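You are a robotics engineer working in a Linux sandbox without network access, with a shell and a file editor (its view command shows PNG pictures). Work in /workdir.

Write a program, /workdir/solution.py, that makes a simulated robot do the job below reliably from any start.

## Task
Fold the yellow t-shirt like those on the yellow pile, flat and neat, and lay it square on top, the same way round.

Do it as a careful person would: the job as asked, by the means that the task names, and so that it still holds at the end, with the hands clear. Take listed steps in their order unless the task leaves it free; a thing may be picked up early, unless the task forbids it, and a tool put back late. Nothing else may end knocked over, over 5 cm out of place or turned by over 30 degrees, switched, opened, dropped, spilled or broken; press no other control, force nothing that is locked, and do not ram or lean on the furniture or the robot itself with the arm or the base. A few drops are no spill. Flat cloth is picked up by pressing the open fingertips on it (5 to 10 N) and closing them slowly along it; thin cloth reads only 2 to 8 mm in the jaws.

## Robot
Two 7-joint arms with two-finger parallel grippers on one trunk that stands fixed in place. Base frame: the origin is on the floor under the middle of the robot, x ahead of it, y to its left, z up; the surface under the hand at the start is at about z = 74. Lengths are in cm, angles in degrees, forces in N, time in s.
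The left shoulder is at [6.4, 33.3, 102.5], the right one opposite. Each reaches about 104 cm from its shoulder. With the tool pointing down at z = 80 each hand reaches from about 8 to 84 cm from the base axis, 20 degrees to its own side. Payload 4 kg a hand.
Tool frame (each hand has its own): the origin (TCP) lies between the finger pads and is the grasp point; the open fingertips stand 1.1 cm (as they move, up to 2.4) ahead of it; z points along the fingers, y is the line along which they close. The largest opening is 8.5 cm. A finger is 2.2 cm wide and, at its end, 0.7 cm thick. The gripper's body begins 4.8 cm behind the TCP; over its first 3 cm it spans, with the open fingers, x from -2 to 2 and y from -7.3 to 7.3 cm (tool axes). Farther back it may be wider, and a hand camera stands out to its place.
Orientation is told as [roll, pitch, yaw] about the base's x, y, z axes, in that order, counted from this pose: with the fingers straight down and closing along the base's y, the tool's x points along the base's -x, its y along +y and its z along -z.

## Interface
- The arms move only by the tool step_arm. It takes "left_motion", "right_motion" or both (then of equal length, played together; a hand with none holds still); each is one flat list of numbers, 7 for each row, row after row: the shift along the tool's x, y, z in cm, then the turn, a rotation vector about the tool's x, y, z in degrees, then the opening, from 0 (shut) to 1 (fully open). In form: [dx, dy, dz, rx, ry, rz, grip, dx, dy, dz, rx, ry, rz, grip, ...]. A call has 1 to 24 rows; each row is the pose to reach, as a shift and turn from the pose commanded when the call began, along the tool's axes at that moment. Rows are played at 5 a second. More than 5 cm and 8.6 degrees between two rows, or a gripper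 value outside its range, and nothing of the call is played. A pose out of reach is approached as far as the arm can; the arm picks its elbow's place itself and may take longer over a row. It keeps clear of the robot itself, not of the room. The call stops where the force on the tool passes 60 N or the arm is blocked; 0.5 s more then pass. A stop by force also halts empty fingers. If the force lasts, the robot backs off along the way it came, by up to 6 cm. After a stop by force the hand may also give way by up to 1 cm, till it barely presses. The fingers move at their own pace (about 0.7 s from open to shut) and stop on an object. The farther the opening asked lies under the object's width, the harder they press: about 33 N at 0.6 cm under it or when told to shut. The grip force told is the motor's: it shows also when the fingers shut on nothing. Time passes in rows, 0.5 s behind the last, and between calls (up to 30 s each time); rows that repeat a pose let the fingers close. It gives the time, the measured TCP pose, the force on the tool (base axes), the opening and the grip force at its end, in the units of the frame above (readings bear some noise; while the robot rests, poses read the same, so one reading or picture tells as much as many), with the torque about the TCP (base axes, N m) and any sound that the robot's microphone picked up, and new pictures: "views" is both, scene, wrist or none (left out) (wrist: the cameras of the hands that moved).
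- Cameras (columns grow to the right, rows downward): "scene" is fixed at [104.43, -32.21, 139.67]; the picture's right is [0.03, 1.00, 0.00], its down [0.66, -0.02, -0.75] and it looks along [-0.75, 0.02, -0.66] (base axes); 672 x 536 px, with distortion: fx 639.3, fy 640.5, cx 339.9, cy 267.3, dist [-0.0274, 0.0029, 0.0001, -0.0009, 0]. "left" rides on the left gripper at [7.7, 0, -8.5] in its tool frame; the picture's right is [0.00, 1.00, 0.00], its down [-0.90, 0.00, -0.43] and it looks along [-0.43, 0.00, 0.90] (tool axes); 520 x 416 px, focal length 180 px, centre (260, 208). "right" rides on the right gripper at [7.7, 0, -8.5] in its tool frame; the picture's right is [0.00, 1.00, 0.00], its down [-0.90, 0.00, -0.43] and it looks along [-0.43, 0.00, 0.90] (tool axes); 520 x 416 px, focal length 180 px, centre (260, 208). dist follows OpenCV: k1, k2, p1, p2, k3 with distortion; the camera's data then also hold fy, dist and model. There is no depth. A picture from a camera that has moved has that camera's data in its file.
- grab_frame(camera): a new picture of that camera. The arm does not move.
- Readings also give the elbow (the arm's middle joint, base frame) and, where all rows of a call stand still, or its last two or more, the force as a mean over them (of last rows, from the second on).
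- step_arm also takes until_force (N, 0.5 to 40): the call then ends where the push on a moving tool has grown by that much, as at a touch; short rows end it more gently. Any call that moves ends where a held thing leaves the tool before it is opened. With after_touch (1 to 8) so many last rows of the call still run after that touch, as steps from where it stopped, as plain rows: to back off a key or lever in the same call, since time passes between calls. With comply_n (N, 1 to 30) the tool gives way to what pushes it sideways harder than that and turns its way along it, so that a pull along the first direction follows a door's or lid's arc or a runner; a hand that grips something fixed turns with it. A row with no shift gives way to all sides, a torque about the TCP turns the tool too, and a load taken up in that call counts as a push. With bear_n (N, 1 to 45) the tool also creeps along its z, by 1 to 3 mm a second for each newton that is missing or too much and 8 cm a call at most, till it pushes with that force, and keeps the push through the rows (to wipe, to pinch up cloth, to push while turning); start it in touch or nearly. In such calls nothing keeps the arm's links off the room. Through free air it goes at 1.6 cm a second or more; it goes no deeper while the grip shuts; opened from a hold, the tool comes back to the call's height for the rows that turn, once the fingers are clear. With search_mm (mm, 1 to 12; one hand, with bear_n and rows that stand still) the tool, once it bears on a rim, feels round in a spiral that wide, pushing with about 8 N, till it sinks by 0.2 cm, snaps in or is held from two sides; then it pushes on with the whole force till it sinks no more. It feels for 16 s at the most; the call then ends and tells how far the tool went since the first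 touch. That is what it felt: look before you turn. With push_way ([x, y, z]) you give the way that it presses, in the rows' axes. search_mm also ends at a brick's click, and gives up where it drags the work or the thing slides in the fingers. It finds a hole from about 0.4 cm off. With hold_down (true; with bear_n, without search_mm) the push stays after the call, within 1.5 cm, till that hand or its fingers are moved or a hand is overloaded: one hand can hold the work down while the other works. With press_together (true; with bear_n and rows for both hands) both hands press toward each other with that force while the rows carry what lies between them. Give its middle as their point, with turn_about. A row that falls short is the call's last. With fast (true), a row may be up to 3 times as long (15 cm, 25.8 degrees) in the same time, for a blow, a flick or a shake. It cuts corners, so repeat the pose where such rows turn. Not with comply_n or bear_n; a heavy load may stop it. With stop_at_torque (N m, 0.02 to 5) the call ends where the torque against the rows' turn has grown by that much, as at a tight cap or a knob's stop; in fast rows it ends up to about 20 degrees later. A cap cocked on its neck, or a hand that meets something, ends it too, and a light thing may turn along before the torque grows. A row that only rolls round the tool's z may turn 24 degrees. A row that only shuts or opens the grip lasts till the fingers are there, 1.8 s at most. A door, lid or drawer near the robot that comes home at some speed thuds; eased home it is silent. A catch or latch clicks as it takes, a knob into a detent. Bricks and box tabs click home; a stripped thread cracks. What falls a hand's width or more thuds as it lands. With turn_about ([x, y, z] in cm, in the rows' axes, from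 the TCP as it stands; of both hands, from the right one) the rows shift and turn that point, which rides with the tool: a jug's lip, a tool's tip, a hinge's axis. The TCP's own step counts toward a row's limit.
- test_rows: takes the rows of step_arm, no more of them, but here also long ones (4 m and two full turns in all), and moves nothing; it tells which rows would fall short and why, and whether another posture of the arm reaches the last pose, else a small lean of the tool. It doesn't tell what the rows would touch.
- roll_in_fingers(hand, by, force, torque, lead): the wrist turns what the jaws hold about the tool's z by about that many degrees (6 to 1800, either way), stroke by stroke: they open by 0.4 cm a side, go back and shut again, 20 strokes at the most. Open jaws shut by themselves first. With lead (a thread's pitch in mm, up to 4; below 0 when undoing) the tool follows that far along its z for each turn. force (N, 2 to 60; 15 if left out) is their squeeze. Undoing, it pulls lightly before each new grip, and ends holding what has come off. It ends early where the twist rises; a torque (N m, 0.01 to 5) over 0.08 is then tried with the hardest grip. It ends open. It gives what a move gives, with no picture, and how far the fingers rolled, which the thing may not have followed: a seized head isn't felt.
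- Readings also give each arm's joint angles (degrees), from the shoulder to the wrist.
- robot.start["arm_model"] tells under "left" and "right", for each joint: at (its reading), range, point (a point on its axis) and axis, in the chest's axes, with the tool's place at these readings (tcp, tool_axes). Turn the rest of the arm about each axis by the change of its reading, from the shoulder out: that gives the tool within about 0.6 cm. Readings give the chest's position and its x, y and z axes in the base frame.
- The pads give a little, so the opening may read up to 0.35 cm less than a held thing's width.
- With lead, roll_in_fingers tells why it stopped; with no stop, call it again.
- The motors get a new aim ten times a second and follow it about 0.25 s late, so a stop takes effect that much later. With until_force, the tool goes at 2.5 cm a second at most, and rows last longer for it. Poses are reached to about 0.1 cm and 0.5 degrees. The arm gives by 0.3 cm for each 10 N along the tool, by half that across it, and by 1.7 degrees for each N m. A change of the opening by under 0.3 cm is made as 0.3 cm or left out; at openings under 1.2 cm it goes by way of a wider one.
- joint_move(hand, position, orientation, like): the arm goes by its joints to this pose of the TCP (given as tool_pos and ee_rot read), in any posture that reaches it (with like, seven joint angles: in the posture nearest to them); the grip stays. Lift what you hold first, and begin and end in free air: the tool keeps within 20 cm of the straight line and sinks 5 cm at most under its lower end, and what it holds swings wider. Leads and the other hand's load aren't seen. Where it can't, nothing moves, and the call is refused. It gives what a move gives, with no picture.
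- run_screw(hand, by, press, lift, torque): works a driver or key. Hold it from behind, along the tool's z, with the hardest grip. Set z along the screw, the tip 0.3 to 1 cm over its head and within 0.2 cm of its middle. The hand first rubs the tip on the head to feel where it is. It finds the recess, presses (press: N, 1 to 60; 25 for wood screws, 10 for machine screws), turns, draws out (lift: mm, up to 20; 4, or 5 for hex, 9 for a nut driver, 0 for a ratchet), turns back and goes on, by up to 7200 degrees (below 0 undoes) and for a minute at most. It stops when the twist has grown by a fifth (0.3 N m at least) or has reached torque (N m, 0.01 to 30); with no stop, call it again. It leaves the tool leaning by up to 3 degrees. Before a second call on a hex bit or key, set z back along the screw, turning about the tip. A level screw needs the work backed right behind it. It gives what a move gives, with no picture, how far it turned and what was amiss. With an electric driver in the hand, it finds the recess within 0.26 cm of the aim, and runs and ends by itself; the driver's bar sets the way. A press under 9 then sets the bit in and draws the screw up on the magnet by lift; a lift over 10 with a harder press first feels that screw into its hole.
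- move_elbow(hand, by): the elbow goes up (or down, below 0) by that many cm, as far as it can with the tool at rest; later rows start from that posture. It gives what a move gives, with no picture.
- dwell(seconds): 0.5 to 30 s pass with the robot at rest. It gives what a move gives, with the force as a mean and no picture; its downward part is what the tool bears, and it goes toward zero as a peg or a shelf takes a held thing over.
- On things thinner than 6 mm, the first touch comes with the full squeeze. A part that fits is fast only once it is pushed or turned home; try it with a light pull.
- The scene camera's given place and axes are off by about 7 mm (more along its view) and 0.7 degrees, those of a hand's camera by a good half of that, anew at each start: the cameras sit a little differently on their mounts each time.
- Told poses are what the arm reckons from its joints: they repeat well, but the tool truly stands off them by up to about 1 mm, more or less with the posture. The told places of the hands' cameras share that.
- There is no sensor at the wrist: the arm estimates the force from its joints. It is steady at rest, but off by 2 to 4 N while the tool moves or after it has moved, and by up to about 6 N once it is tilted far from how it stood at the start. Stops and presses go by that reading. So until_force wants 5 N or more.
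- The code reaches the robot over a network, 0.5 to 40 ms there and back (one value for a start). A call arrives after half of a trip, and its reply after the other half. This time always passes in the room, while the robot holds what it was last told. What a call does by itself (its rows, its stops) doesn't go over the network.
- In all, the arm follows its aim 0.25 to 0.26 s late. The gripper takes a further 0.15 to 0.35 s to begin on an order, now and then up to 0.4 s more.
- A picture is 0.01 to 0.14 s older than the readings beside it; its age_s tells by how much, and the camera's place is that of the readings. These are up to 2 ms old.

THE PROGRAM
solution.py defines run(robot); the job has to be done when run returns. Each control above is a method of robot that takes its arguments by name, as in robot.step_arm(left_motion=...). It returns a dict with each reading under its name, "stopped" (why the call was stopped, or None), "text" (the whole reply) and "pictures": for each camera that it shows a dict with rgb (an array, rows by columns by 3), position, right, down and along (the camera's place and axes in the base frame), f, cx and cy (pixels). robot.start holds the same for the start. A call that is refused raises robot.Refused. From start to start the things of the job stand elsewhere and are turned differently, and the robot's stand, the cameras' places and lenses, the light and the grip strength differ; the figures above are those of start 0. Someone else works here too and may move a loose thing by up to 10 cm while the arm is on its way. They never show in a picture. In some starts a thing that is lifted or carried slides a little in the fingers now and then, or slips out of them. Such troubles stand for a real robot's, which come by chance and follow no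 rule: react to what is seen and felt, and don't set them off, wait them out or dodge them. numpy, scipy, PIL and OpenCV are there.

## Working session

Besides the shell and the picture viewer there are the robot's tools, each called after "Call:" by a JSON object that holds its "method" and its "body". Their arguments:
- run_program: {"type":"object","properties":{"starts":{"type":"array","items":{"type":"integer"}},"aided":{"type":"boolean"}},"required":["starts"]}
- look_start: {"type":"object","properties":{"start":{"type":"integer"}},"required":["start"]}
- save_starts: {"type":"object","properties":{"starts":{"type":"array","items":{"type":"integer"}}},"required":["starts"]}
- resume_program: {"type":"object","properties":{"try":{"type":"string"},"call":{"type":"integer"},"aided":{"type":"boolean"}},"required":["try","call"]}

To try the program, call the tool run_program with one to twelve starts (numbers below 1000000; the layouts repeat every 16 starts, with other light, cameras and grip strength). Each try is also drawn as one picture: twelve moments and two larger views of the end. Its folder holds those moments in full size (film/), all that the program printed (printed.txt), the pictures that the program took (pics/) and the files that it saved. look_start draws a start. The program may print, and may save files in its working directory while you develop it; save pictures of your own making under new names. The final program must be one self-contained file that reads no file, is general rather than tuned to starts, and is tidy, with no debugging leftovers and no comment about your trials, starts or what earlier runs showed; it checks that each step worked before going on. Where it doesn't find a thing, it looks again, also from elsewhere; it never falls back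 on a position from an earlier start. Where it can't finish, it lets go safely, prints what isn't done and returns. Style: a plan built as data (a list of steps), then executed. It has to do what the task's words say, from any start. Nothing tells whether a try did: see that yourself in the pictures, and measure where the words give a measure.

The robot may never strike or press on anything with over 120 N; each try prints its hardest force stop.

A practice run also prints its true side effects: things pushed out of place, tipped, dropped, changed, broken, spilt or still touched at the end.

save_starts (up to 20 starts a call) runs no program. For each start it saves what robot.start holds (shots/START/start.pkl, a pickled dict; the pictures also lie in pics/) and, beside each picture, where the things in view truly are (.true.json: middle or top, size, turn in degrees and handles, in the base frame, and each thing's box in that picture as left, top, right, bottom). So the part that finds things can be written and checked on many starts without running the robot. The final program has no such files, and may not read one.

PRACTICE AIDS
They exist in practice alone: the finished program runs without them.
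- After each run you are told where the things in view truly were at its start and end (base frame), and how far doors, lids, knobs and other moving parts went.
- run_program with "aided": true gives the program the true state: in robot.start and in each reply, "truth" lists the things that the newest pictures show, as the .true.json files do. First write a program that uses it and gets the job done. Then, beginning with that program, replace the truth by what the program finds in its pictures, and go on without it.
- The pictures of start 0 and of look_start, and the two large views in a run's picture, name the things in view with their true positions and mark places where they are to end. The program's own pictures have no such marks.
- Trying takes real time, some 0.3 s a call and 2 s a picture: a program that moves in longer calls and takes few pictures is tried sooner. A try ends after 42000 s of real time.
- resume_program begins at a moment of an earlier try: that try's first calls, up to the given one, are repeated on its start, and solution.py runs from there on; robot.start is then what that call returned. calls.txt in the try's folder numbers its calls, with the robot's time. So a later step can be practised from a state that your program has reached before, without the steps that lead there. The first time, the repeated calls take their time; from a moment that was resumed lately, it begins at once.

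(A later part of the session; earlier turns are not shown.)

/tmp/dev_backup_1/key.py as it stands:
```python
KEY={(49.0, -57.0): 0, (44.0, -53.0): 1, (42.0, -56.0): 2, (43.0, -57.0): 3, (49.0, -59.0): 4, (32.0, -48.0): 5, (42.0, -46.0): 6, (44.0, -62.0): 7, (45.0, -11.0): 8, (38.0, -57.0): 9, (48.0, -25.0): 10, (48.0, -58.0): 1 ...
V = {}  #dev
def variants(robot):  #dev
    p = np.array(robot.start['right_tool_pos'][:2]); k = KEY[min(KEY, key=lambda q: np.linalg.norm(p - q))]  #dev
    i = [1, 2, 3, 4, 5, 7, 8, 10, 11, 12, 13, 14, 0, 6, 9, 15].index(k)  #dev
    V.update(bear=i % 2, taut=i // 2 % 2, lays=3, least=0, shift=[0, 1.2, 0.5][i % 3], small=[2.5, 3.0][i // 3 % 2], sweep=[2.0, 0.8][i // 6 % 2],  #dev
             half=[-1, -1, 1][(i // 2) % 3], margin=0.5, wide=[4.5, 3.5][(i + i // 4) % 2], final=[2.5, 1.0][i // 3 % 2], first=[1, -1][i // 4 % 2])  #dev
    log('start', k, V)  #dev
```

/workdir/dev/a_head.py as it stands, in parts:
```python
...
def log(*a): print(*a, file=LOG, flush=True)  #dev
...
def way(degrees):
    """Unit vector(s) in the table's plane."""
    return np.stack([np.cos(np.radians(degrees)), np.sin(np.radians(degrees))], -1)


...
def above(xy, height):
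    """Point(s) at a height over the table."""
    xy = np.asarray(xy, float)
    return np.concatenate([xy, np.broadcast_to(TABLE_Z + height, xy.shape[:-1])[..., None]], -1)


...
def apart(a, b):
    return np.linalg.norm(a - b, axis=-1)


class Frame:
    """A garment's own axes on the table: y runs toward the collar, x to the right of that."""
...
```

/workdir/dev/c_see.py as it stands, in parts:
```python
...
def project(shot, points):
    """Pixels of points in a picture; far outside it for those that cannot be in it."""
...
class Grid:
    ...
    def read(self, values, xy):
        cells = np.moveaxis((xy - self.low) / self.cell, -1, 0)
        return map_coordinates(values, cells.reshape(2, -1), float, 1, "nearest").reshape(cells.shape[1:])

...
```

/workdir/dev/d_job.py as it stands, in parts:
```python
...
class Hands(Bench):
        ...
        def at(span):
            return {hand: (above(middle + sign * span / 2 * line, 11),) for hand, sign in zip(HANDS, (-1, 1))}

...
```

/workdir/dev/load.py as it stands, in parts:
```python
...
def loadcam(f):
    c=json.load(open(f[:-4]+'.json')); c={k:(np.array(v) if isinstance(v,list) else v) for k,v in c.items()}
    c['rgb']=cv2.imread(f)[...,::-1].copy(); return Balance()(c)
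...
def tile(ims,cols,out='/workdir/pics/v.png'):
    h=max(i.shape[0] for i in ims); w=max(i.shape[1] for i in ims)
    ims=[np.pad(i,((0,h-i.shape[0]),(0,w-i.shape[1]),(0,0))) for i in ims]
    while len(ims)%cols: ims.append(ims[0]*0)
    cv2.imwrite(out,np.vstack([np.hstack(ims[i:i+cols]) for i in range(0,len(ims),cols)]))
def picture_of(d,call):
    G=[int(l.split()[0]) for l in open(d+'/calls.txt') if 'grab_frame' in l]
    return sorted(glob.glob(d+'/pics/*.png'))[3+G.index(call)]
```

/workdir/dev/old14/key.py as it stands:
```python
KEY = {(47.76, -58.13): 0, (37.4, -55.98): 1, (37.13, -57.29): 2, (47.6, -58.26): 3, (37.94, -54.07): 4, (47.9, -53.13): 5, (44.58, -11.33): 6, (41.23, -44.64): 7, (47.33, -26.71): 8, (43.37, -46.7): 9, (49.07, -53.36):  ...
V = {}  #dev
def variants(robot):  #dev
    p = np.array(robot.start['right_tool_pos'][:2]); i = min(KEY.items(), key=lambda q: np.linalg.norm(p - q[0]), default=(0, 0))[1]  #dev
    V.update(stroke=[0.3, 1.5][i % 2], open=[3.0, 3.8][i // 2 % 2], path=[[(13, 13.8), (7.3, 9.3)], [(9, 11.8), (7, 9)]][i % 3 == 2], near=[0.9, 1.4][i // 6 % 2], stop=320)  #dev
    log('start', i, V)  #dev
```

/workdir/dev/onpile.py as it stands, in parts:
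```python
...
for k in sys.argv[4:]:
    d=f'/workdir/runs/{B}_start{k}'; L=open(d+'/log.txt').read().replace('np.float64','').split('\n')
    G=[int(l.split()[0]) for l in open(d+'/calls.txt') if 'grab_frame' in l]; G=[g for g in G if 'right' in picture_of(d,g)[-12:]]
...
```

View /workdir/pics/v.png

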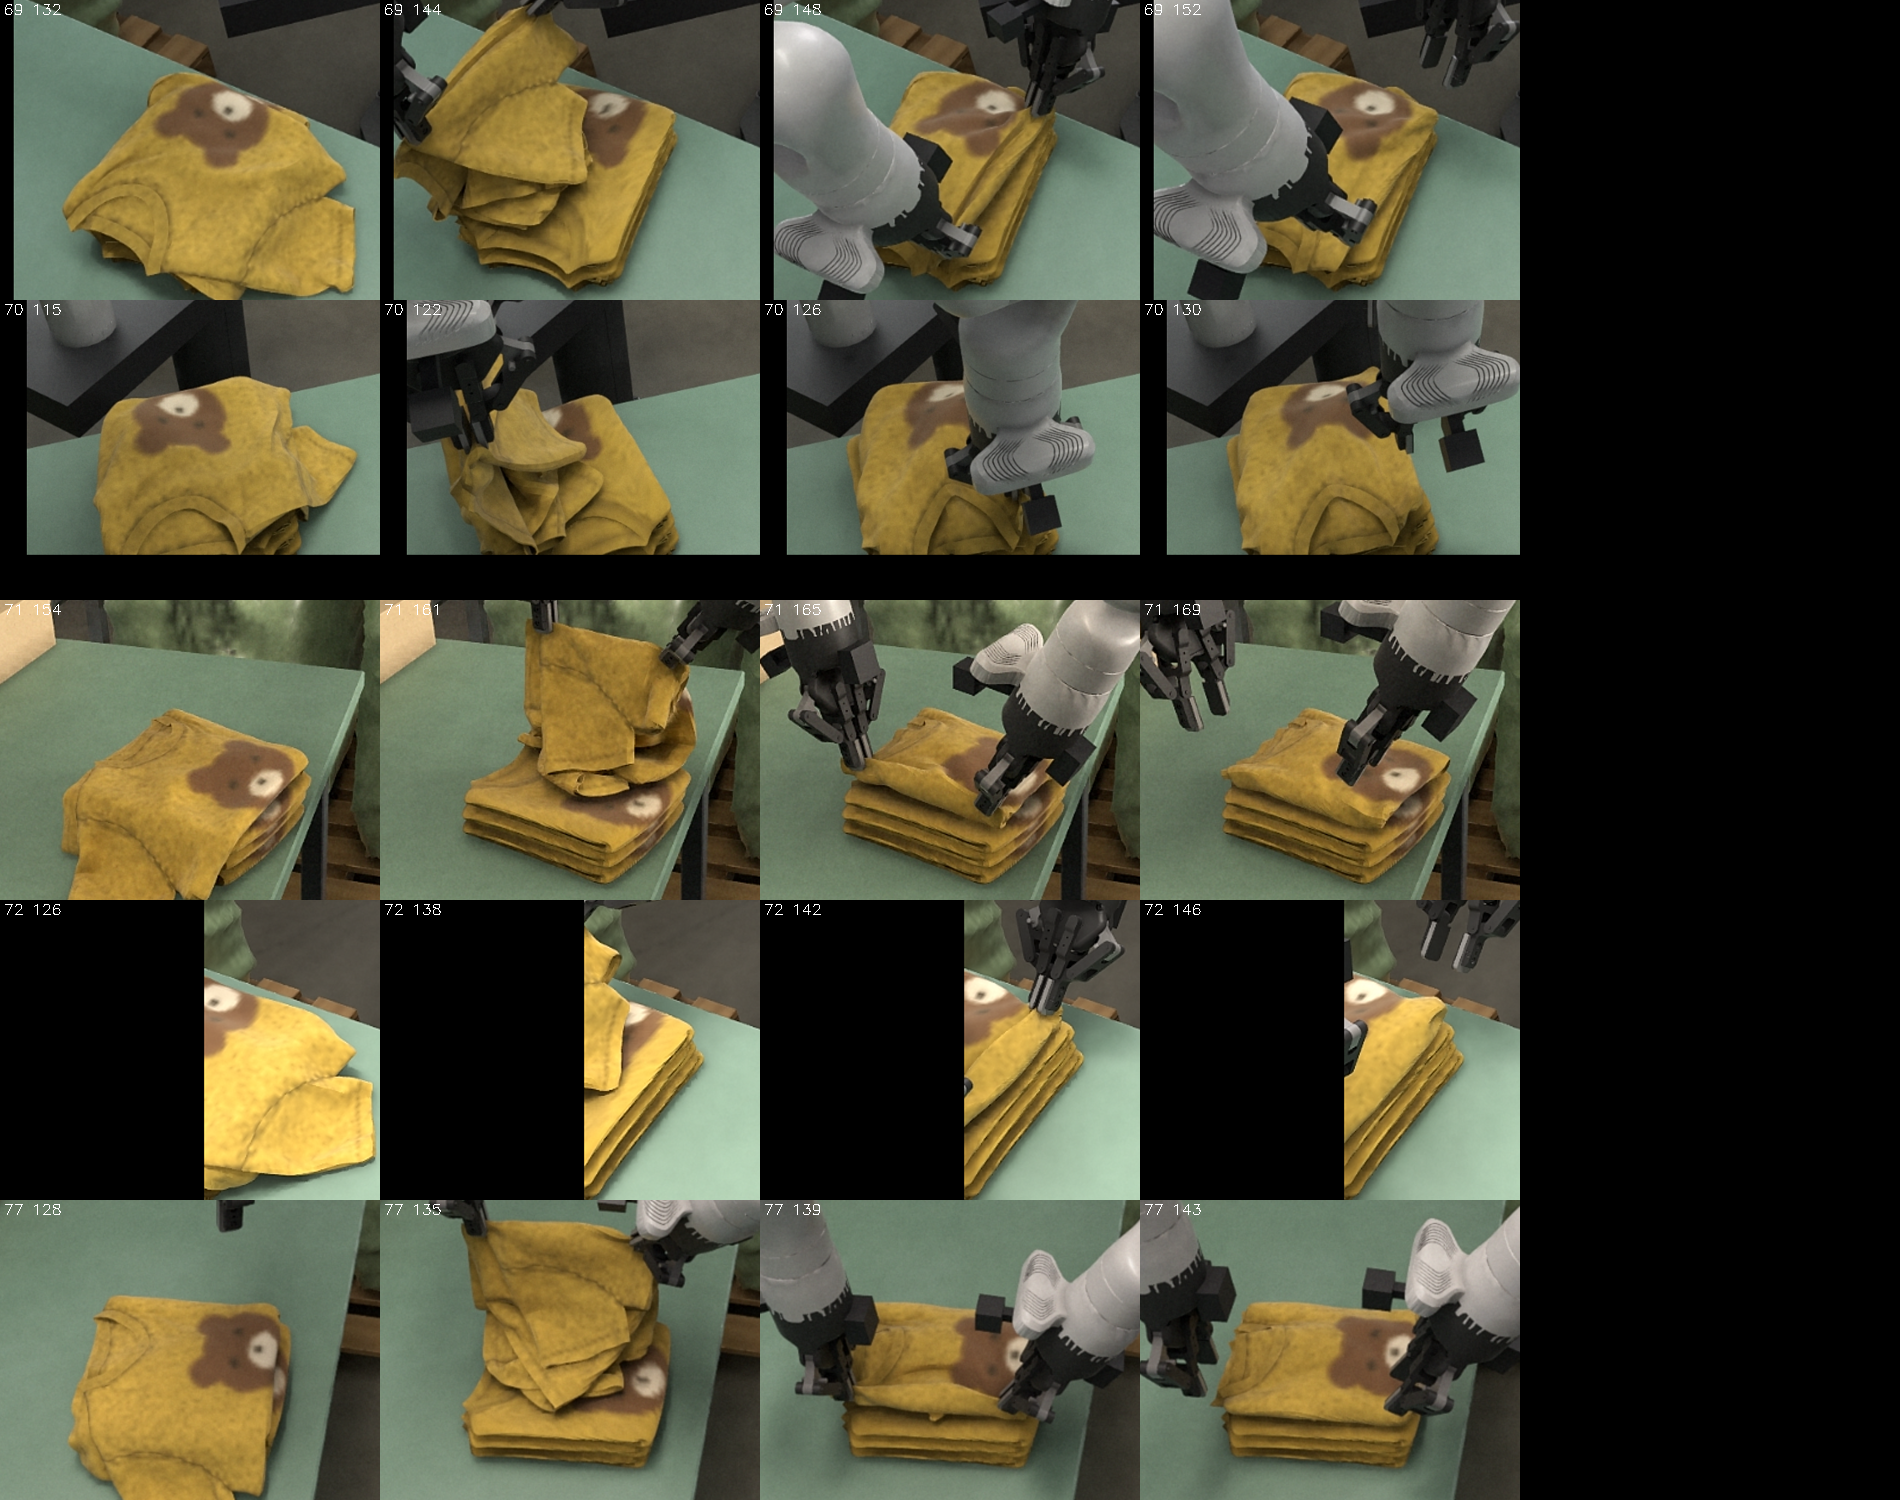

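```bash
cd /workdir; ls runs/017_start70/pics | tail -12; ls runs/017_start70; sed -n 104,133p runs/017_start70/calls.txt | cut -c1-220; cat dev/load.py dev/onpile.py dev/key.py; awk '/== lay the shirt on the pile/{f=1} /== pat/{f=0} f' runs/017_start70/log.txt | sed 's/np.float64//g' | cut -c1-260
```

```text
179_scene.json
179_scene.png
180_left.json
180_left.png
181_scene.json
181_scene.png
189_scene.json
189_scene.png
193_right.json
193_right.png
194_scene.json
194_scene.png
calls.txt
film
film.png
log.txt
map.png
pics
printed.txt
solution.py
v011_pile.png
v013_tip.png
v023_tail.png
v038_corner.png
v052_flat.png
v066_flat.png
v079_halved.png
v082_pile.png
v091_pile.png
v094_halved.png
v112_stacked.png
v132_pile.png
v132_stacked.png
v153_pile.png
v153_stacked.png
v167_pile.png
104 215.1 s grab_frame
105 219.1 s step_arm
106 219.2 s grab_frame
107 219.2 s grab_frame
108 219.3 s grab_frame
109 221.8 s step_arm
110 221.9 s grab_frame
111 223.8 s step_arm
112 223.9 s grab_frame
113 224.0 s grab_frame
114 224.0 s grab_frame
115 224.1 s grab_frame
116 226.3 s step_arm
117 228.0 s step_arm
118 229.9 s step_arm
119 230.6 s step_arm
120 238.1 s step_arm
121 241.5 s step_arm
122 241.5 s grab_frame
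123 241.6 s grab_frame
124 241.6 s grab_frame
125 244.8 s step_arm
126 244.8 s grab_frame
127 244.9 s grab_frame
128 244.9 s grab_frame
129 248.1 s step_arm
130 248.1 s grab_frame
131 250.3 s step_arm
132 250.3 s grab_frame
133 250.5 s grab_frame
import json,glob,os,sys,pickle
os.makedirs('/tmp/mr',exist_ok=True); _c=os.getcwd(); os.chdir('/tmp/mr')
for _f in ('a_head','b_arm','c_see'): exec(open(f'/workdir/dev/{_f}.py').read())
os.chdir(_c)
def loadcam(f):
    c=json.load(open(f[:-4]+'.json')); c={k:(np.array(v) if isinstance(v,list) else v) for k,v in c.items()}
    c['rgb']=cv2.imread(f)[...,::-1].copy(); return Balance()(c)
def pics(run): return sorted(glob.glob(f'/workdir/runs/{run}/pics/*.png'))
def starts(k): return [loadcam(f'/workdir/shots/{k}/pics/000_{c}.png') for c in ('scene','left','right')]
def tile(ims,cols,out='/workdir/pics/v.png'):
    h=max(i.shape[0] for i in ims); w=max(i.shape[1] for i in ims)
    ims=[np.pad(i,((0,h-i.shape[0]),(0,w-i.shape[1]),(0,0))) for i in ims]
    while len(ims)%cols: ims.append(ims[0]*0)
    cv2.imwrite(out,np.vstack([np.hstack(ims[i:i+cols]) for i in range(0,len(ims),cols)]))
def picture_of(d,call):
    G=[int(l.split()[0]) for l in open(d+'/calls.txt') if 'grab_frame' in l]
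    return sorted(glob.glob(d+'/pics/*.png'))[3+G.index(call)]
exec(open('/workdir/dev/load.py').read())
import re,ast
ims=[]; B=sys.argv[1]; sc=float(sys.argv[2]); which=[int(c) for c in sys.argv[3]]
for k in sys.argv[4:]:
    d=f'/workdir/runs/{B}_start{k}'; L=open(d+'/log.txt').read().replace('np.float64','').split('\n')
    G=[int(l.split()[0]) for l in open(d+'/calls.txt') if 'grab_frame' in l]; G=[g for g in G if 'right' in picture_of(d,g)[-12:]]
    steps=[(re.match(r'== (.*) t=',l).group(1),int(l.split()[-1])) for l in L if l.startswith('== ')]
    piles=[(int(re.match(r'\[(\d+)',l).group(1)),l) for l in L if re.match(r'\[\d+\] t=\S+ pile',l)]
    c0=[c for s,c in steps if s.startswith('check the first')][-1]; c1=[c for s,c in steps if s.startswith('pat')][-1]; c2=[c for s,c in steps if s.startswith('check the shirt on')][-1]
    pl=[l for c,l in piles if c<c0][-1]
    m=re.search(r'pile (\[.*?\]) (\S+) .* size (\[.*?\]) misfit \S+ top (\S+) truth (.*)',pl); est=Frame(np.array(eval(m[1])),way(float(m[2]))); half=np.array(eval(m[3]))/2+(0.45,0.6); top=float(m[4])
    tr=eval(m[5]); t=max(tr,key=lambda q:q[0][2]); true=Frame(np.array(t[0][:2]),way(t[1]))
    print(k,'estimate in true frame',r1(true.own(est.origin)),round(wrap(angle(est.up)-angle(true.up)),1),'half',r1(half))
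    for j,(c,h) in enumerate(((c0,1.2),(c1,1.5),(c2,1.5))):
        if j not in which: continue
        g=[x for x in G if x>c][0]; shot=loadcam(picture_of(d,g))
        v=View(shot,est.origin,top+h,22,lambda level: apart(level[...,:2],est.origin)<21)
        x,y=est.own(v.grid.xy[v.print]); rx,ry=est.own(v.rim); sh=Frame(est.at(x.mean(),y.max()-EARS),est.up); col=v.collar(sh)
        print(f'   {j} x {r1([rx.min(),rx.max()])} y {r1([ry.min(),ry.max()])} print x {x.mean():.1f} ears {y.max():.1f} collar {x.mean()+col:.1f} area {v.area(v.print):.0f} wrinkles {v.wrinkles(est,16,-10,6):.2f} overhang {(np.abs(est.own(v.rim)).max(1)-half).max():.1f}')
        X,Y=np.meshgrid(np.arange(-22,16,1/sc),np.arange(17,-17,-1/sc)); im=sample(shot,above(true.at(X,Y),top+h),shot['rgb'])[...,::-1].copy()
        px=lambda a,b:(int((a+22)*sc),int((17-b)*sc))
        cv2.rectangle(im,px(-9.45,11.45),px(9.45,-11.45),(255,0,255),1); cv2.putText(im,f'{k} {j}',(3,14),0,.5,(255,255,255),1); ims.append(im)
tile(ims,min(len(ims),int(1900/(38*sc))//len(which)*len(which)))
V = {}  #dev
def variants(robot):  #dev
    i = int(round(robot.start['right_tool_pos'][0] * 100)) % 2  #dev
    V.update(path=[[(13, 13.8), (7.3, 9.3)], [(9, 11.8), (7, 9)]][i], stop=520 if type(robot).__name__ != "Mock" else 2000)  #dev
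    log('start', i, V)  #dev
== lay the shirt on the pile with its right side under t=210.6 call 100
   held at [[7.0, 22.7], [8.7, 38.4]] middle 32.0
[104] on pile t=214.9 
    l: [49.1, -28.9, 103.8] head -93 lean 38 roll -15 F[0.1, 0.2, -0.6] w0.27 q[27, 42, -41, 68, 14, 38, 41] 
    r: [60.7, -39.7, 104.2] head -41 lean -0 roll 0 F[-0.4, -0.7, -1.1] w0.61 q[-3, 34, 9, 56, -5, 91, -31]
[108] on pile t=219.1 
    l: [30.7, -48.8, 82.8] head -93 lean 40 roll -0 F[0.6, 0.5, 0.0] w0.23 q[56, 66, -30, 52, 13, 30, 23] 
    r: [42.1, -59.5, 82.4] head -41 lean -12 roll -0 F[0.0, 0.8, 0.1] w0.63 q[-31, 40, 10, 89, -8, 63, 2]
[108] laid, turn -11 t=219.1 
    l: [30.7, -48.8, 82.8] head -93 lean 40 roll -0 F[0.6, 0.5, 0.0] w0.23 q[56, 66, -30, 52, 13, 30, 23] 
    r: [42.1, -59.5, 82.4] head -41 lean -12 roll -0 F[0.0, 0.8, 0.1] w0.63 q[-31, 40, 10, 89, -8, 63, 2]
== check the first side fold t=221.8 call 110
[112] t=223.8 ON PILE x [-16.1, 10.7] y [-12.2, 11.6] half [9.5, 11.7] print off 0.5 0.5 collar 2.0 area 91 wrinkles 0.13 overlap [0.0, 0.0]
   truth own [[-10.7, 6.4, 0.2], [1.8, 8.9, 6.7], [-3.1, 3.2, 6.6], [-16.9, -0.2, 0.1]] neck [[3.0, 10.8, 6.4]] corners [[8.2, -8.9, 7.8], [8.5, 10.4, 7.6], [-19.0, -0.3, 0.8], [-13.5, -11.0, 2.9]] {'centre': [42.0, -48.3, 80.5], 'top_z': 84.5, 'lies_open': 0.
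== fold the left side under t=223.8 call 115
   pinch left at [39.1, -39.0, 81.3] head -66 lean 29 shift 1.7 touch (-0.29, 1.1) F -0.7 4.4 width 0.36 t=238.1
   pinch right at [50.7, -49.5, 80.9] head -43 lean -12 shift 1.8 touch (-0.15, 3.4) F -0.7 6.8 width 0.44 t=238.1
   held at [[-4.7, -10.0], [-4.7, 6.5]]
   TWIST left [-22, 0] lean [29, -12]
[124] on pile t=241.5 
    l: [29.1, -48.3, 93.9] head -66 lean 34 roll 30 F[1.9, -0.4, -0.8] w0.36 q[52, 56, -32, 60, 2, 25, -8] 
    r: [41.1, -59.5, 94.0] head -43 lean -2 roll 0 F[-1.4, 1.0, -0.4] w0.44 q[-30, 24, 11, 93, -5, 66, -2]
[128] on pile t=244.8 
    l: [38.2, -39.0, 82.7] head -66 lean 30 roll 0 F[1.4, -0.8, 0.5] w0.36 q[60, 56, -13, 63, 19, 32, -12] 
    r: [50.1, -50.2, 82.4] head -43 lean -12 roll 0 F[-1.4, -0.7, 1.1] w0.44 q[-20, 43, 8, 83, -10, 66, -12]
[128] laid, turn 0 t=244.8 
    l: [38.2, -39.0, 82.7] head -66 lean 30 roll 0 F[1.4, -0.8, 0.5] w0.36 q[60, 56, -13, 63, 19, 32, -12] 
    r: [50.1, -50.2, 82.4] head -43 lean -12 roll 0 F[-1.4, -0.7, 1.1] w0.44 q[-20, 43, 8, 83, -10, 66, -12]
```

```bash
cd /workdir; cat dev/a_head.py dev/b_arm.py
```

```text
from collections.abc import Callable
from contextlib import suppress
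from dataclasses import dataclass

import cv2
import numpy as np
from scipy.ndimage import map_coordinates
from scipy.optimize import least_squares
from scipy.spatial.transform import Rotation, Slerp
LOG = open('log.txt', 'w')  #dev
def log(*a): print(*a, file=LOG, flush=True)  #dev
def r1(x): return np.round(np.asarray(x, float), 1).tolist()  #dev

HANDS = ("left", "right")
TABLE_Z = 74.0
UP = np.array([0.0, 0.0, 1.0])


# ---------------------------------------------------------------- plane geometry

def unit(v):
    return v / (np.linalg.norm(v, axis=-1, keepdims=True) + 1e-9)


def way(degrees):
    """Unit vector(s) in the table's plane."""
    return np.stack([np.cos(np.radians(degrees)), np.sin(np.radians(degrees))], -1)


def angle(v):
    return np.degrees(np.arctan2(v[..., 1], v[..., 0]))


def wrap(degrees):
    return (degrees + 180) % 360 - 180


def turned(v, degrees):
    return way(angle(v) + degrees)


def turn_between(first, second):
    return wrap(angle(second) - angle(first))


def left_of(v):
    return np.stack([-v[..., 1], v[..., 0]], -1)


def above(xy, height):
    """Point(s) at a height over the table."""
    xy = np.asarray(xy, float)
    return np.concatenate([xy, np.broadcast_to(TABLE_Z + height, xy.shape[:-1])[..., None]], -1)


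def over(x):
    return np.maximum(x, 0)


def apart(a, b):
    return np.linalg.norm(a - b, axis=-1)


class Frame:
    """A garment's own axes on the table: y runs toward the collar, x to the right of that."""

    def __init__(self, origin, up):
        self.origin, self.up, self.right = origin, up, -left_of(up)

    def at(self, x, y):
        return self.origin + np.multiply.outer(x, self.right) + np.multiply.outer(y, self.up)

    def own(self, xy):
        return tuple(((xy - self.origin) * axis).sum(-1) for axis in (self.right, self.up))

    def __getitem__(self, index):
        """One or some of a set of frames."""
        return Frame(self.origin[index], self.up[index])


class Setback(Exception):
    """A step did not work out; the text says how."""



# ---------------------------------------------------------------- the arms

SHOULDER = {"left": np.array([6.2, 33.1, 102.5]), "right": np.array([6.2, -33.1, 102.5])}
UPPER_ARM, FOREARM, HAND = 42.1, 31.4, 33.3     # the hand: from the wrist to the fingertips
TIP = 2.3                                       # nearly shut fingertips stand this far ahead of the TCP
FULL_OPEN = 8.5
FLIP = np.diag([-1.0, 1, -1])                   # the tool's axes where its orientation reads zero
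FREE_AIR = TABLE_Z + 17                         # above all that stands on the table
CAMERA = np.array([7.7, 0.0, -8.5 - TIP])       # from the fingertips, in the tool's axes
BULK = np.array([[0, 0, -2, 1.8], [0, 3.5, -7, 2.5], [0, -3.5, -7, 2.5], [0, 0, -13, 5], [0, 0, -22, 5],
                 [0, 0, -33, 6], [7.5, 2, -12, 2.5], [7.5, -2, -12, 2.5], [-3.5, 0, -12, 3]])  # balls
RADII = np.r_[BULK[:, 3], [5.5] * 7]


def tool(heading, lean=0.0, roll=0.0):
    """Tool axes: the camera faces along the heading, the fingers lean that way and roll to the left."""
    heading, lean, roll = (a[..., None] for a in np.broadcast_arrays(*map(np.radians, (heading, lean, roll))))
    ahead = np.concatenate([np.cos(heading), np.sin(heading), 0 * heading], -1)
    up = np.cos(roll) * UP + np.sin(roll) * np.cross(ahead, UP)
    sine, cosine = np.sin(lean), np.cos(lean)
    return np.stack([cosine * ahead + sine * up, np.cross(ahead, up), sine * ahead - cosine * up], -1)


def heading_of(axes):
    return angle(axes[:2, 1]) + 90


def between(first, second, share):
    return Slerp([0, 1], Rotation.from_matrix([first, second]))(share).as_matrix()


def sag(axes):
    """How far the lowest corner of nearly shut fingers lies under the middle of their tips."""
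    return 1.1 * abs(axes[2, 0]) + 2.0 * abs(axes[2, 1])


def heel(axes):
    """From where a leaning finger meets the cloth to the middle of its tip."""
    return axes[:, 0] * (0.8, 0.8, 1.1) * np.clip(axes[2, 0] / 0.3, -1, 1)


def other(hand):
    return HANDS[hand == "left"]


def bearing(hand, point):
    return angle(np.asarray(point)[..., :2] - SHOULDER[hand][:2])


def arm_joints(hand, tip, fingers):
    """Wrist and (raised) elbow for fingertips at `tip` that point along `fingers`."""
    wrist = tip - HAND * fingers
    line = wrist - SHOULDER[hand]
    far = np.linalg.norm(line, axis=-1, keepdims=True)
    out = line / far
    run = np.clip((far ** 2 + UPPER_ARM ** 2 - FOREARM ** 2) / (2 * far), -UPPER_ARM, UPPER_ARM)
    rise = np.sqrt(UPPER_ARM ** 2 - run ** 2)
    return wrist, SHOULDER[hand] + run * out + rise * unit(UP - out * out[..., 2:])


def upright_joints(hand, tip, axes):
    """About the joint angles with which the arm takes this pose, its elbow raised."""
    wrist, elbow = arm_joints(hand, tip, axes[:, 2])
    sense, own = -1 if hand == "left" else 1, bearing(hand, wrist)
    upper, fore, fingers = (np.degrees(np.arctan2(link[:2] @ way(own), link[2]))
                            for link in (elbow - SHOULDER[hand], wrist - elbow, axes[:, 2]))
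    return wrap(np.array([sense * own, upper, 0, fore - upper, 0, fingers - fore, sense * (heading_of(axes) - own)]))


def elbow_out(hand, tip, fingers):
    """How far the elbow stands out from over the shoulder; near zero the arm is apt to turn over."""
    wrist, elbow = arm_joints(hand, tip, fingers)
    return ((elbow - SHOULDER[hand])[..., :2] * way(bearing(hand, wrist))).sum(-1)


def wrist_bend(hand, tip, fingers):
    wrist, elbow = arm_joints(hand, tip, fingers)
    return np.degrees(np.arccos(np.clip((unit(wrist - elbow) * fingers).sum(-1), -1, 1)))


def strain(hand, tip, fingers):
    """Above zero where the arm cannot take this pose."""
    far = apart(tip - HAND * fingers, SHOULDER[hand])
    return np.max([far - 71.8, 26.5 - far, (wrist_bend(hand, tip, fingers) - 111) / 3], 0)


def within_reach(hand, tip):
    """The point, drawn in level toward the shoulder if the stretched arm does not come so far."""
    out = tip - SHOULDER[hand]
    share = min(1, np.sqrt(over(104 ** 2 - out[2] ** 2)) / np.linalg.norm(out[:2]))
    return SHOULDER[hand] + out * (share, share, 1)


def eased(hand, tip, axes):
    """The axes, tilted no more than the arm needs to hold the fingertips there."""
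    if strain(hand, tip, axes[:, 2]) <= 0:
        return axes
    tilts = np.arange(-90, 100, 0.5)
    turns = Rotation.from_rotvec(np.outer(tilts, np.r_[way(bearing(hand, tip) - 90), 0]), degrees=True)
    best = np.argmin(1000 * over(strain(hand, tip, turns.apply(axes[:, 2]))) + np.abs(tilts))
    return turns[best].as_matrix() @ axes


def lean_table():
    leans = np.array(sorted(range(-20, 92, 2), key=abs))
    out, height = np.meshgrid(np.arange(0.5, 120), np.arange(0, 72, 2), indexing="ij")
    tip = above(np.stack([out, 0 * out], -1) + SHOULDER["left"][:2], height)[:, :, None]
    fine = strain("left", tip, tool(0, leans)[..., 2]) <= -0.5
    return np.where(fine.any(-1), leans[fine.argmax(-1)], 180)


LEANS = lean_table()


def lean_needed(hand, xy, height):
    """Least lean with which the hand reaches these places; 180 where it cannot."""
    return LEANS[np.minimum(apart(xy, SHOULDER[hand][:2]), 119).astype(int), int(min(height, 70) / 2)]


def effort(hand, xy, height=0):
    """A cost for working at these places, which rises steeply toward the end of the reach."""
    lean = np.abs(lean_needed(hand, xy, height))
    if height > 8:
        return over(lean - 60) / 10 + 100 * (lean > 84)
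    return (lean / 40) ** 2 + over(lean - 42 - height) / 2 + 100 * (lean > 54 + height)


def body(hand, tip, axes):
    """The centres of the balls (see RADII) that fill gripper and arm."""
    wrist, elbow = arm_joints(hand, tip, axes[..., 2])
    links = [wrist + share * (elbow - wrist) for share in (1 / 3, 2 / 3, 1)]
    links += [elbow + share * (SHOULDER[hand] - elbow) for share in (0.25, 0.5, 0.75, 1)]
    gripper = tip[..., None, :] + np.einsum("...ij,bj->...bi", axes, BULK[:, :3])
    return np.concatenate([gripper, np.stack(links, -2)], -2)


def room_between(left, right):
    """The gap between two bodies."""
    square = (left ** 2).sum(-1)[..., None] + (right ** 2).sum(-1)[..., None, :] - 2 * left @ np.swapaxes(right, -1, -2)
    return (np.sqrt(over(square)) - RADII - RADII[:, None]).min((-1, -2))


def crowding(left_xy, right_xy, height=0):
    """A cost for the arms being in each other's way with their fingertips at these places."""
    bodies = [body(hand, above(xy, height), tool(bearing(hand, xy), np.minimum(lean_needed(hand, xy, height), 90)))
              for hand, xy in zip(HANDS, (left_xy, right_xy))]
    gap = room_between(*bodies)
    return (over(10 - gap) / 5) ** 2 + over(4 - gap)


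# How a hand may stand on a point: the cost of a degree off the heading, the most lean, the most roll.
PINCHING, LOOSE, ALOFT = (1 / 25, 55, 0), (1 / 90, 55, 0), (1 / 60, 86, 75)
LAYING, STACKING = (1 / 20, 55, 30), (1 / 25, 65, 15)


def postures(hand, tip, headings, manner):
    """The best few ways (costs, axes) to stand on a point, near one of these headings."""
    twisting, most_lean, most_roll = manner
    own = bearing(hand, tip)
    heads = wrap(np.r_[np.arange(-120, 121, 10), np.array(headings) - own])
    head, lean, roll = (a.ravel() for a in np.meshgrid(
        own + heads[np.abs(heads) < 130], np.arange(-24, most_lean, 2), np.arange(-most_roll, most_roll + 1, 15)))
    axes = tool(head, lean, roll)
    fingers = axes[..., 2]
    tilt = np.degrees(np.arccos(-fingers[:, 2]))
    stretch = np.maximum(strain(hand, tip, fingers), strain(hand, tip + 3 * UP, fingers))
    cost = (twisting * np.min([np.abs(wrap(head - h)) for h in headings], 0) + np.abs(head - own) / 300
            + over(np.abs(head - own) - 90) / 10 + tilt / 40 + over(tilt - most_lean + 15) / 6 + np.abs(roll) / (most_roll + 10)
            + 20 * over(stretch + 0.4) + over(28 - wrist_bend(hand, tip, fingers)) / 8 + over(8 - elbow_out(hand, tip, fingers)) / 4)
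    order = np.argsort(cost)
    kinds = np.unique((head // 20 * 10000 + lean // 10 * 100 + roll // 15)[order], return_index=True)[1]
    best = order[np.sort(kinds)[:80 if most_roll else 30]]
    return cost[best], axes[best]


def view_pose(hand, xy, height):
    """A pose whose camera, at this height, has the place in the middle of what the fingers leave free."""
    head, leans = bearing(hand, xy), np.arange(-2, 70, 2)
    axes = tool(head, leans)
    tips = above(xy - np.outer(height * np.tan(np.radians(leans - 6)), way(head)), height) - axes @ CAMERA
    best = np.argmin(100 * over(strain(hand, tips, axes[..., 2]) + 2) + 3 * over(7 - elbow_out(hand, tips, axes[..., 2])) + np.abs(leans - 10))
    return tips[best], axes[best], FULL_OPEN


class Arms:
    """Moves the fingertips of one or both hands along straight legs."""

    def __init__(self, robot):
        self.robot = robot
        self.state = dict(robot.start)
        self.opening = {hand: min(self.width(hand), FULL_OPEN) for hand in HANDS}
        self.opening = {hand: w if w > 2 else 0.0 for hand, w in self.opening.items()}  #dev
        self.calls, self.truths = 0, {}  #dev
        self.note(robot.start)  #dev

    def note(self, reply):  #dev
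        for t in reply.get('truth', []):  #dev
            if t['name'] == 'yellow t-shirt': self.truths['shirt'] = t  #dev
            if t['name'].startswith('folded'): self.truths[round((t['centre'][2] - 75) / 2.1)] = t  #dev
  #dev
    def call(self, control, **arguments):
        try:
            reply = getattr(self.robot, control)(**arguments)
        except self.robot.Refused as refusal:
            raise Setback(f"the robot refused a move ({refusal})") from None
        self.state.update(reply)
        self.calls += 1; self.note(reply)  #dev
        return reply

    def axes(self, hand):
        turn = Rotation.from_euler("xyz", self.state[hand + "_ee_rot"], degrees=True)
        return turn.as_matrix() @ FLIP

    def tip(self, hand):
        return np.array(self.state[hand + "_tool_pos"], float) + TIP * self.axes(hand)[:, 2]

    def span(self):
        return apart(self.tip("left")[:2], self.tip("right")[:2])

    def body(self, hand):
        return body(hand, self.tip(hand), self.axes(hand))

    def width(self, hand):
        return self.state[hand + "_width"]

    def push(self, hand):
        return self.state[hand + "_force"][2]

    def stances(self, tips, headings, manner, near=None):
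        """Tool axes for each of these hands on its point, with room between the arms, and like those in `near`."""
        options = {hand: postures(hand, tip, headings[hand], manner) for hand, tip in tips.items()}
        bodies = [body(hand, tips[hand], options[hand][1]) if hand in tips else self.body(hand)[None] for hand in HANDS]
        costs = [options[hand][0] if hand in tips else np.zeros(1) for hand in HANDS]
        if near:
            costs = [cost + Rotation.from_matrix(near[hand].T @ options[hand][1]).magnitude() ** 2 for hand, cost in zip(HANDS, costs)]
        gap = room_between(bodies[0][:, None], bodies[1][None])
        cost = costs[0][:, None] + costs[1] + over(9 - gap) / 2 + 2 * over(4 - gap)
        best = dict(zip(HANDS, np.unravel_index(np.argmin(cost), cost.shape)))
        return {hand: options[hand][1][best[hand]] for hand in tips}

    def rows(self, legs, fast=False):
        """Cuts legs into rows. A leg maps a hand to (fingertips, axes, opening), None keeping a part;
        it may also name its least number of "rows" and its longest "step"."""
        hands = [hand for hand in HANDS if any(hand in leg for leg in legs)]
        now = {hand: (self.tip(hand), self.axes(hand), self.opening[hand]) for hand in hands}
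        rows = {hand: [] for hand in hands}
        shares = np.linspace(0, 1, 21)
        for leg in legs:
            need, moves = np.full(20, leg.get("rows", 1) / 20.01), {}
            for hand in hands:
                start = now[hand]
                goal = [old if new is None else new for new, old in zip((*leg.get(hand, ()), None, None, None), start)]
                goal[0] = within_reach(hand, goal[0])
                turns = Rotation.from_matrix([start[1]] + [
                    eased(hand, start[0] + s * (goal[0] - start[0]), axes)
                    for s, axes in zip(shares[1:], between(start[1], goal[1], shares[1:]))])
                step = apart(goal[0], start[0]) / 20 / leg.get("step", 13.5 if fast else 4.5)
                swing = np.degrees((turns[1:] * turns[:-1].inv()).magnitude()) / (24 if fast else 8)
                need = np.maximum(need, np.maximum(step, swing))
                moves[hand] = start, goal, Slerp(shares, turns)
                now[hand] = goal[0], turns[-1].as_matrix(), goal[2]
            total = np.r_[0, np.cumsum(need)]
            for s in np.interp(np.linspace(0, total[-1], int(np.ceil(total[-1])) + 1)[1:], total, shares):
                for hand, (start, goal, turns) in moves.items():
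                    rows[hand].append((start[0] + s * (goal[0] - start[0]), turns(s).as_matrix(),
                                       start[2] + s * (goal[2] - start[2])))
        return rows

    def clearance(self, rows):
        """The least gap between the arms along these rows."""
        return room_between(*(body(hand, *(np.array([row[i] for row in rows[hand]]) for i in (0, 1)))
                              if hand in rows else self.body(hand) for hand in HANDS)).min()

    def play(self, rows, **options):
        """Plays rows; tells whether a touch that was asked for ended them."""
        if self.clearance(rows) < 3.5: log('   TIGHT', self.calls + 1, round(self.clearance(rows), 1))  #dev
        for first in range(0, len(next(iter(rows.values()))), 24):
            goals = {}
            for hand, path in rows.items():
                here, axes, flat = np.array(self.state[hand + "_tool_pos"]), self.axes(hand), []
                for goals[hand], aim, self.opening[hand] in path[first:first + 24]:
                    flat += [*(axes.T @ (goals[hand] - TIP * aim[:, 2] - here)),
                             *Rotation.from_matrix(axes.T @ aim).as_rotvec(degrees=True),
                             np.clip(self.opening[hand] / FULL_OPEN, 0, 1)]
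                options[hand + "_motion"] = [float(x) for x in flat]
            stopped = self.call("step_arm", **options)["stopped"]
            if stopped and "until_force" in options:
                return True
            if stopped:
                raise Setback(stopped)
            if any(apart(goal, self.tip(hand)) > 2.5 for hand, goal in goals.items()):
                log('   SHORT', ' '.join(l for l in self.state['text'].split(chr(10)) if not l.startswith(('left_', 'right_', 'chest')))[:400])  #dev
                raise Setback("an arm fell short")
        return False

    def go(self, *legs, **options):
        return self.play(self.rows(legs, options.get("fast")), **options)

    def swing(self, hand, tip, axes):
        """Goes to a pose in free air by the joints, into the posture with the elbow raised, if the robot can."""
        turn = Rotation.from_matrix(axes @ FLIP).as_euler("xyz", degrees=True)
        log('   swing', hand, [round(q) for q in self.state[hand + "_joint angles"]], '->', r1(upright_joints(hand, tip, axes)))  #dev
        with suppress(self.robot.Refused):
            self.state.update(self.robot.joint_move(hand=hand, position=(tip - TIP * axes[:, 2]).tolist(), orientation=turn.tolist(),
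                                                    like=upright_joints(hand, tip, axes).tolist()))
            self.calls += 1; log('     done', [round(q) for q in self.state[hand + "_joint angles"]], self.state['clock'], self.state.get('stopped'))  #dev

    def straighten(self, hands, most=30):
        """Raises again an elbow that has drifted aside, and turns back a wrist that has turned over."""
        for hand in hands:
            joints = self.state[hand + "_joint angles"]
            if self.tip(hand)[2] > FREE_AIR - 1 and (abs(joints[2]) > most or abs(joints[4]) > most + 45 or joints[5] < 0):
                self.swing(hand, self.tip(hand), self.axes(hand))

    def travel(self, goals):
        """Takes empty hands up and quickly through free air, one after the other or by a detour where they would meet."""
        first = {hand: (self.tip(hand) + UP * min(FREE_AIR - self.tip(hand)[2], 12), None, goal[2])
                 for hand, goal in goals.items() if self.tip(hand)[2] < FREE_AIR - 3}
        awkward = [hand for hand, (tip, axes, _) in goals.items()
                   if self.state[hand + "_joint angles"][1] < 7 or elbow_out(hand, tip, axes[:, 2]) < 5]
        if awkward:
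            leaving = {hand: goal for hand, goal in goals.items() if hand not in awkward and goal[0][2] > FREE_AIR}
            if first or leaving:
                self.go(first, leaving, fast=True)
            for hand in awkward:
                tip, axes, _ = goals[hand]
                self.swing(hand, tip + over(FREE_AIR - tip[2]) * UP, axes)
            first = {}
        goals = {hand: goal for hand, goal in goals.items()
                 if apart(goal[0], self.tip(hand)) + abs(goal[2] - self.opening[hand]) > 0.6 or hand not in awkward}
        if len(goals) > 1:
            orders = [[goals]] + [[{hand: goals[hand]} for hand in hands] for hands in (HANDS, HANDS[::-1])]
        else:
            orders = [legs for hand, (tip, *rest) in goals.items() for legs in (
                [goals], [{hand: (above(tip[:2] - 20 * way(bearing(hand, tip)), max(tip[2], FREE_AIR) - TABLE_Z), *rest)}, goals])]
        options = []
        for order in orders:
            options.append(self.rows([first] * bool(first) + order, True))
            if self.clearance(options[-1]) > 5:
                break
        if options:
            self.play(max(options, key=lambda rows: min(self.clearance(rows), 5)), fast=True)
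        self.straighten(goals)

    def unwinding(self, hand, goal):
        """A pose on the way to the goal that unwinds the wrist's last joint."""
        model = self.robot.start["arm_model"][hand]
        sense = np.sign(np.dot(model["axis"][6], model["tool_axes"][2]))
        roll = -0.6 * sense * self.state[hand + "_joint angles"][6]
        return (self.tip(hand) + goal[0]) / 2, self.axes(hand) @ Rotation.from_euler("z", roll, degrees=True).as_matrix()

    def show(self, tag):  #dev
        st = self.state  #dev
        log(f"[{self.calls}] {tag} t={st['clock']}", *[f"\n    {h[0]}: {r1(self.tip(h))} head {wrap(heading_of(self.axes(h))):.0f} lean {np.degrees(np.arcsin(self.axes(h)[2,0])):.0f} roll {np.degrees(np.arcsin(self.axes(h)[2,1])):.0f} F{st[h+'_force']} w{st[h+'_width']} q{[round(q) for q in st[h+'_joint angles']]}" for h in HANDS])  #dev
  #dev
    def tell(self, frame=None):  #dev
        t = self.truths.get('shirt')  #dev
        if not t: return  #dev
        own = lambda P: [r1([*frame.own(np.array(p[:2])), p[2] - 74]) for p in P] if frame else P  #dev
        log('   truth', 'own', own(t['own_corners']), 'neck', own([t['neck']]), 'corners', own(t['corners']), {k: t[k] for k in t if k not in ('own_corners', 'neck', 'corners', 'name', 'box')})  #dev
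```

```bash
cd /workdir; cat > dev/moved.py <<'E'
exec(open('/workdir/dev/load.py').read())
import re
ims=[]; B=sys.argv[1]
for k in sys.argv[2:]:
    d=f'/workdir/runs/{B}_start{k}'; L=open(d+'/log.txt').read().replace('np.float64','').split('\n')
    A=[int(l.split()[0]) for l in open(d+'/calls.txt') if 'grab_frame' in l]; G=[g for g in A if 'scene' in picture_of(d,g)[-12:]]
    steps=[(re.match(r'== (.*) t=',l).group(1),int(l.split()[-1])) for l in L if l.startswith('== ')]
    piles=[(int(re.match(r'\[(\d+)',l).group(1)),l) for l in L if re.match(r'\[\d+\] t=\S+ pile',l)]
    c0=[c for s,c in steps if s.startswith('lay the shirt on')][-1]; c1=[c for s,c in steps if s.startswith('pat')][-1]
    pl=[l for c,l in piles if c<c0][-1]; m=re.search(r'pile (\[.*?\]) (\S+)',pl); est=Frame(np.array(eval(m[1])),way(float(m[2])))
    gs=[x for x in G if c0-1<=x<=c1+4]
    for g in gs[:10]+[gs[-1]]*(10-len(gs)):
        shot=loadcam(picture_of(d,g)); o=est.origin
        p=project(shot,above(o,5)); dist=apart(above(o,5),shot['position']); r=20/dist*shot['f']; s=180/r
        M=np.array([[s,0,180-s*p[0]],[0,s,160-s*p[1]]]); im=cv2.warpAffine(shot['rgb'][...,::-1],M,(360,300),flags=cv2.INTER_CUBIC)
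        for z,c in ((0,(255,0,255)),(6.2,(255,0,0))):
            q=project(shot,above(est.at(*(np.array([(-1,-1),(1,-1),(1,1),(-1,1)])*(9.45,11.45)).T),z)); q=np.array(q); q=q if q.shape[1]==2 else q.T
            cv2.polylines(im,[(q*s+M[:,2]).astype(np.int32)],True,c,1)
        cv2.putText(im,f'{k} {g}',(3,14),0,.5,(255,255,255),1); ims.append(im)
tile(ims,5)
E
python3 dev/moved.py 017 69 70
```

```text
(no output)
```

View /workdir/pics/v.png

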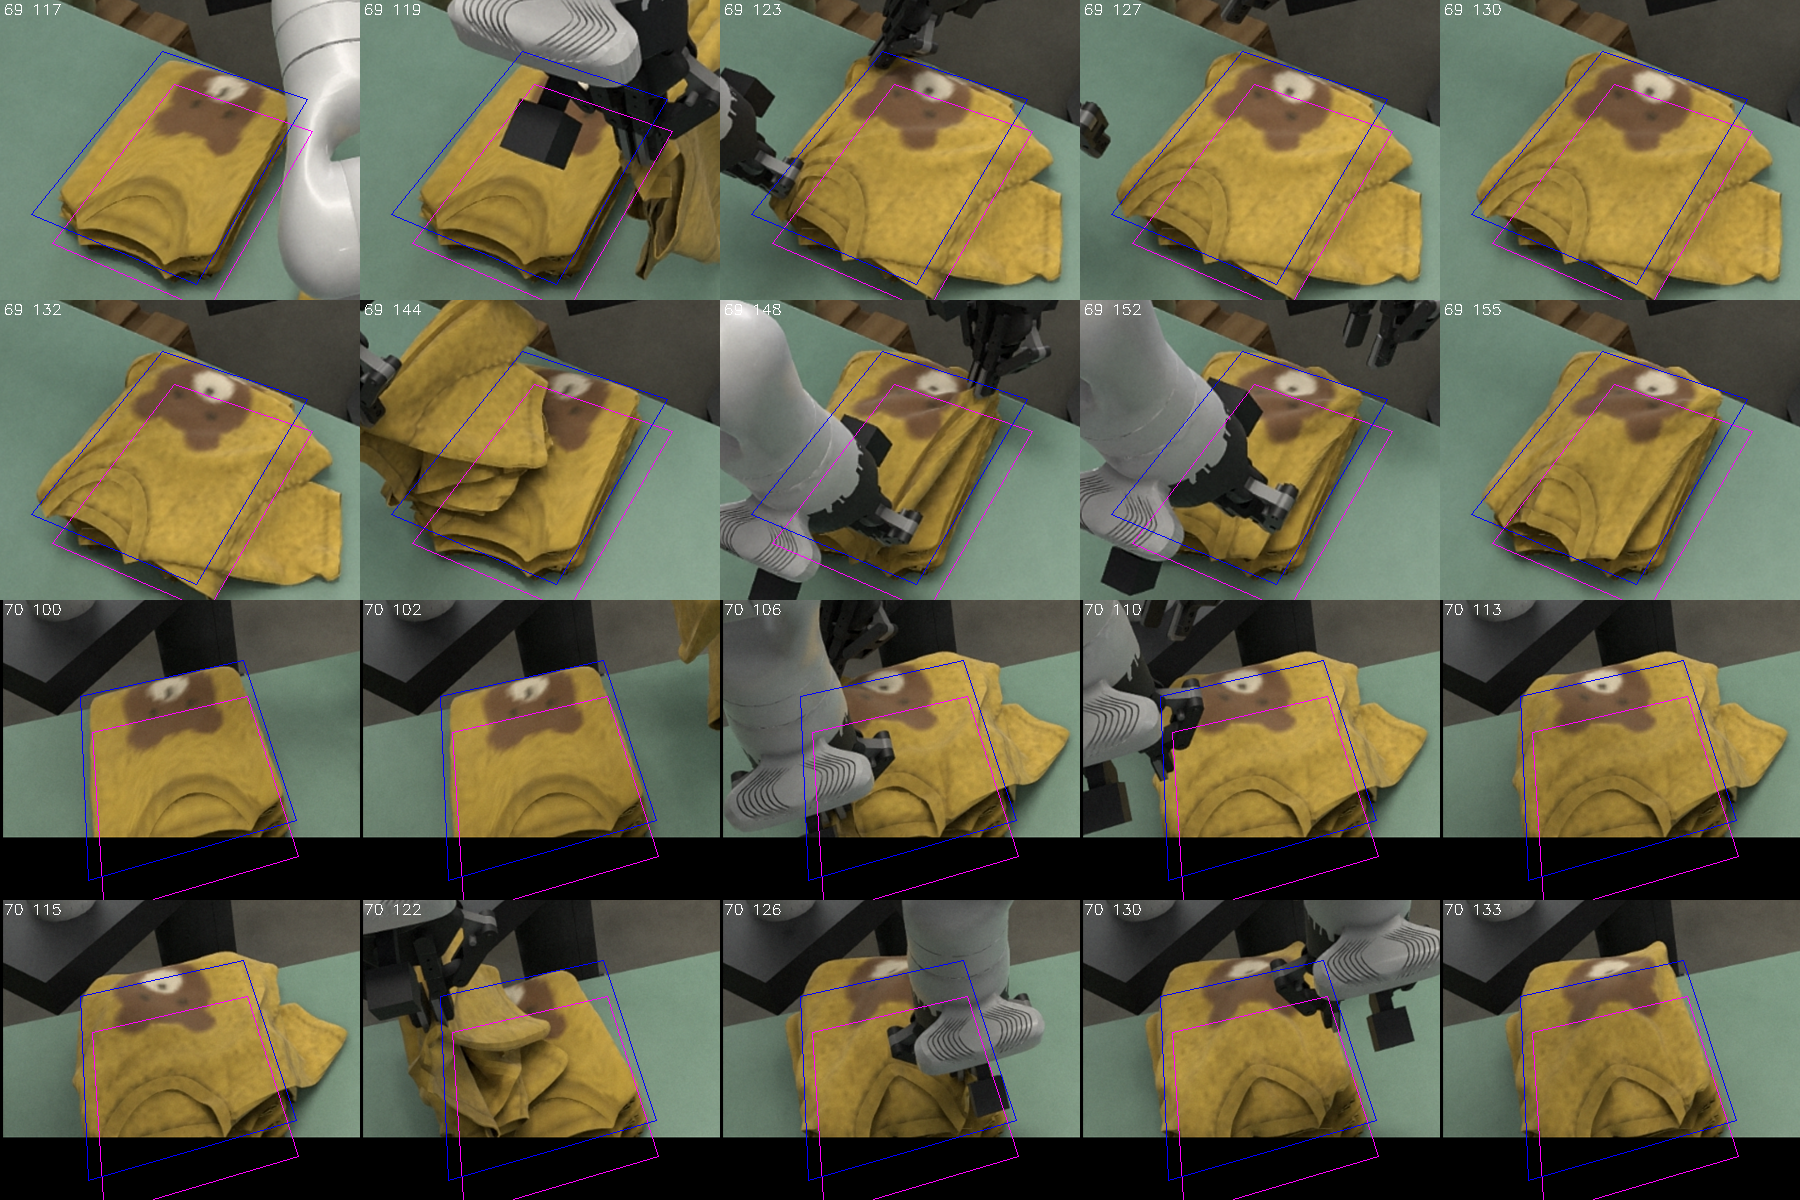

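```bash
cd /workdir; for k in 65 68 69 70 71 72 75 76 77 78; do c=$(grep "== fold the left" runs/017_start$k/log.txt | tail -1 | awk '{print $NF}'); echo -n "$k: "; sed -n "$c,$((c+14))p" runs/017_start$k/calls.txt | awk '{printf "%s%.1f ", substr($4,1,1), $2-p; p=$2}'; echo; done; python3 dev/during.py 017 "fold the left" left 69 70 77 78; cp pics/v.png pics/v2.png;  python3 dev/during.py 017 "fold the left" right 69 70 77 78; python3 -c "
import cv2,numpy as np
a=cv2.imread('pics/v.png')[:,:1140];b=cv2.imread('pics/v2.png')[:,380:1140];cv2.imwrite('pics/v.png',np.hstack([b,a]))"
```

```text
65: g230.3 j2.7 s1.6 s0.9 s1.8 s0.8 s3.9 s1.5 s0.7 s2.0 s0.7 s7.0 s2.7 g0.0 g0.0 
68: g321.0 s2.2 s1.7 s2.0 s0.7 s7.3 s3.4 g0.0 g0.0 g0.0 s2.2 g0.0 g0.0 g0.1 s2.5 
69: g268.6 s2.4 s1.1 s1.8 s0.7 s7.6 s1.5 s0.8 s1.7 s0.7 s3.3 s2.8 g0.0 g0.0 g0.1 
70: g224.1 s2.2 s1.7 s1.9 s0.7 s7.5 s3.4 g0.0 g0.1 g0.0 s3.2 g0.0 g0.1 g0.0 s3.2 
71: g318.8 s2.7 s1.6 s2.0 s0.7 s4.3 s3.4 g0.0 g0.0 g0.1 s2.3 g0.0 g0.1 g0.0 s3.1 
72: g244.9 s3.6 s1.7 s1.9 s0.7 s7.1 s1.8 s0.7 s1.7 s0.8 s6.5 s2.9 g0.1 g0.0 g0.1 
75: g222.2 s2.4 s0.9 s1.8 s0.8 s6.5 s2.6 g0.0 g0.0 g0.1 s2.5 g0.0 g0.1 g0.0 s3.1 
76: g226.0 s1.8 s1.6 s1.9 s0.8 s7.3 s3.4 g0.0 g0.0 g0.1 s2.3 g0.0 g0.0 g0.1 s2.3 
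77: g251.1 s2.2 s1.7 s1.9 s0.7 s2.6 s2.7 g0.0 g0.0 g0.0 s3.2 g0.0 g0.0 g0.1 s2.3 
78: g214.2 s2.4 s1.7 s1.9 s0.7 s7.3 s3.4 g0.0 g0.1 g0.0 s2.2 g0.0 g0.0 g0.1 s2.5 
```

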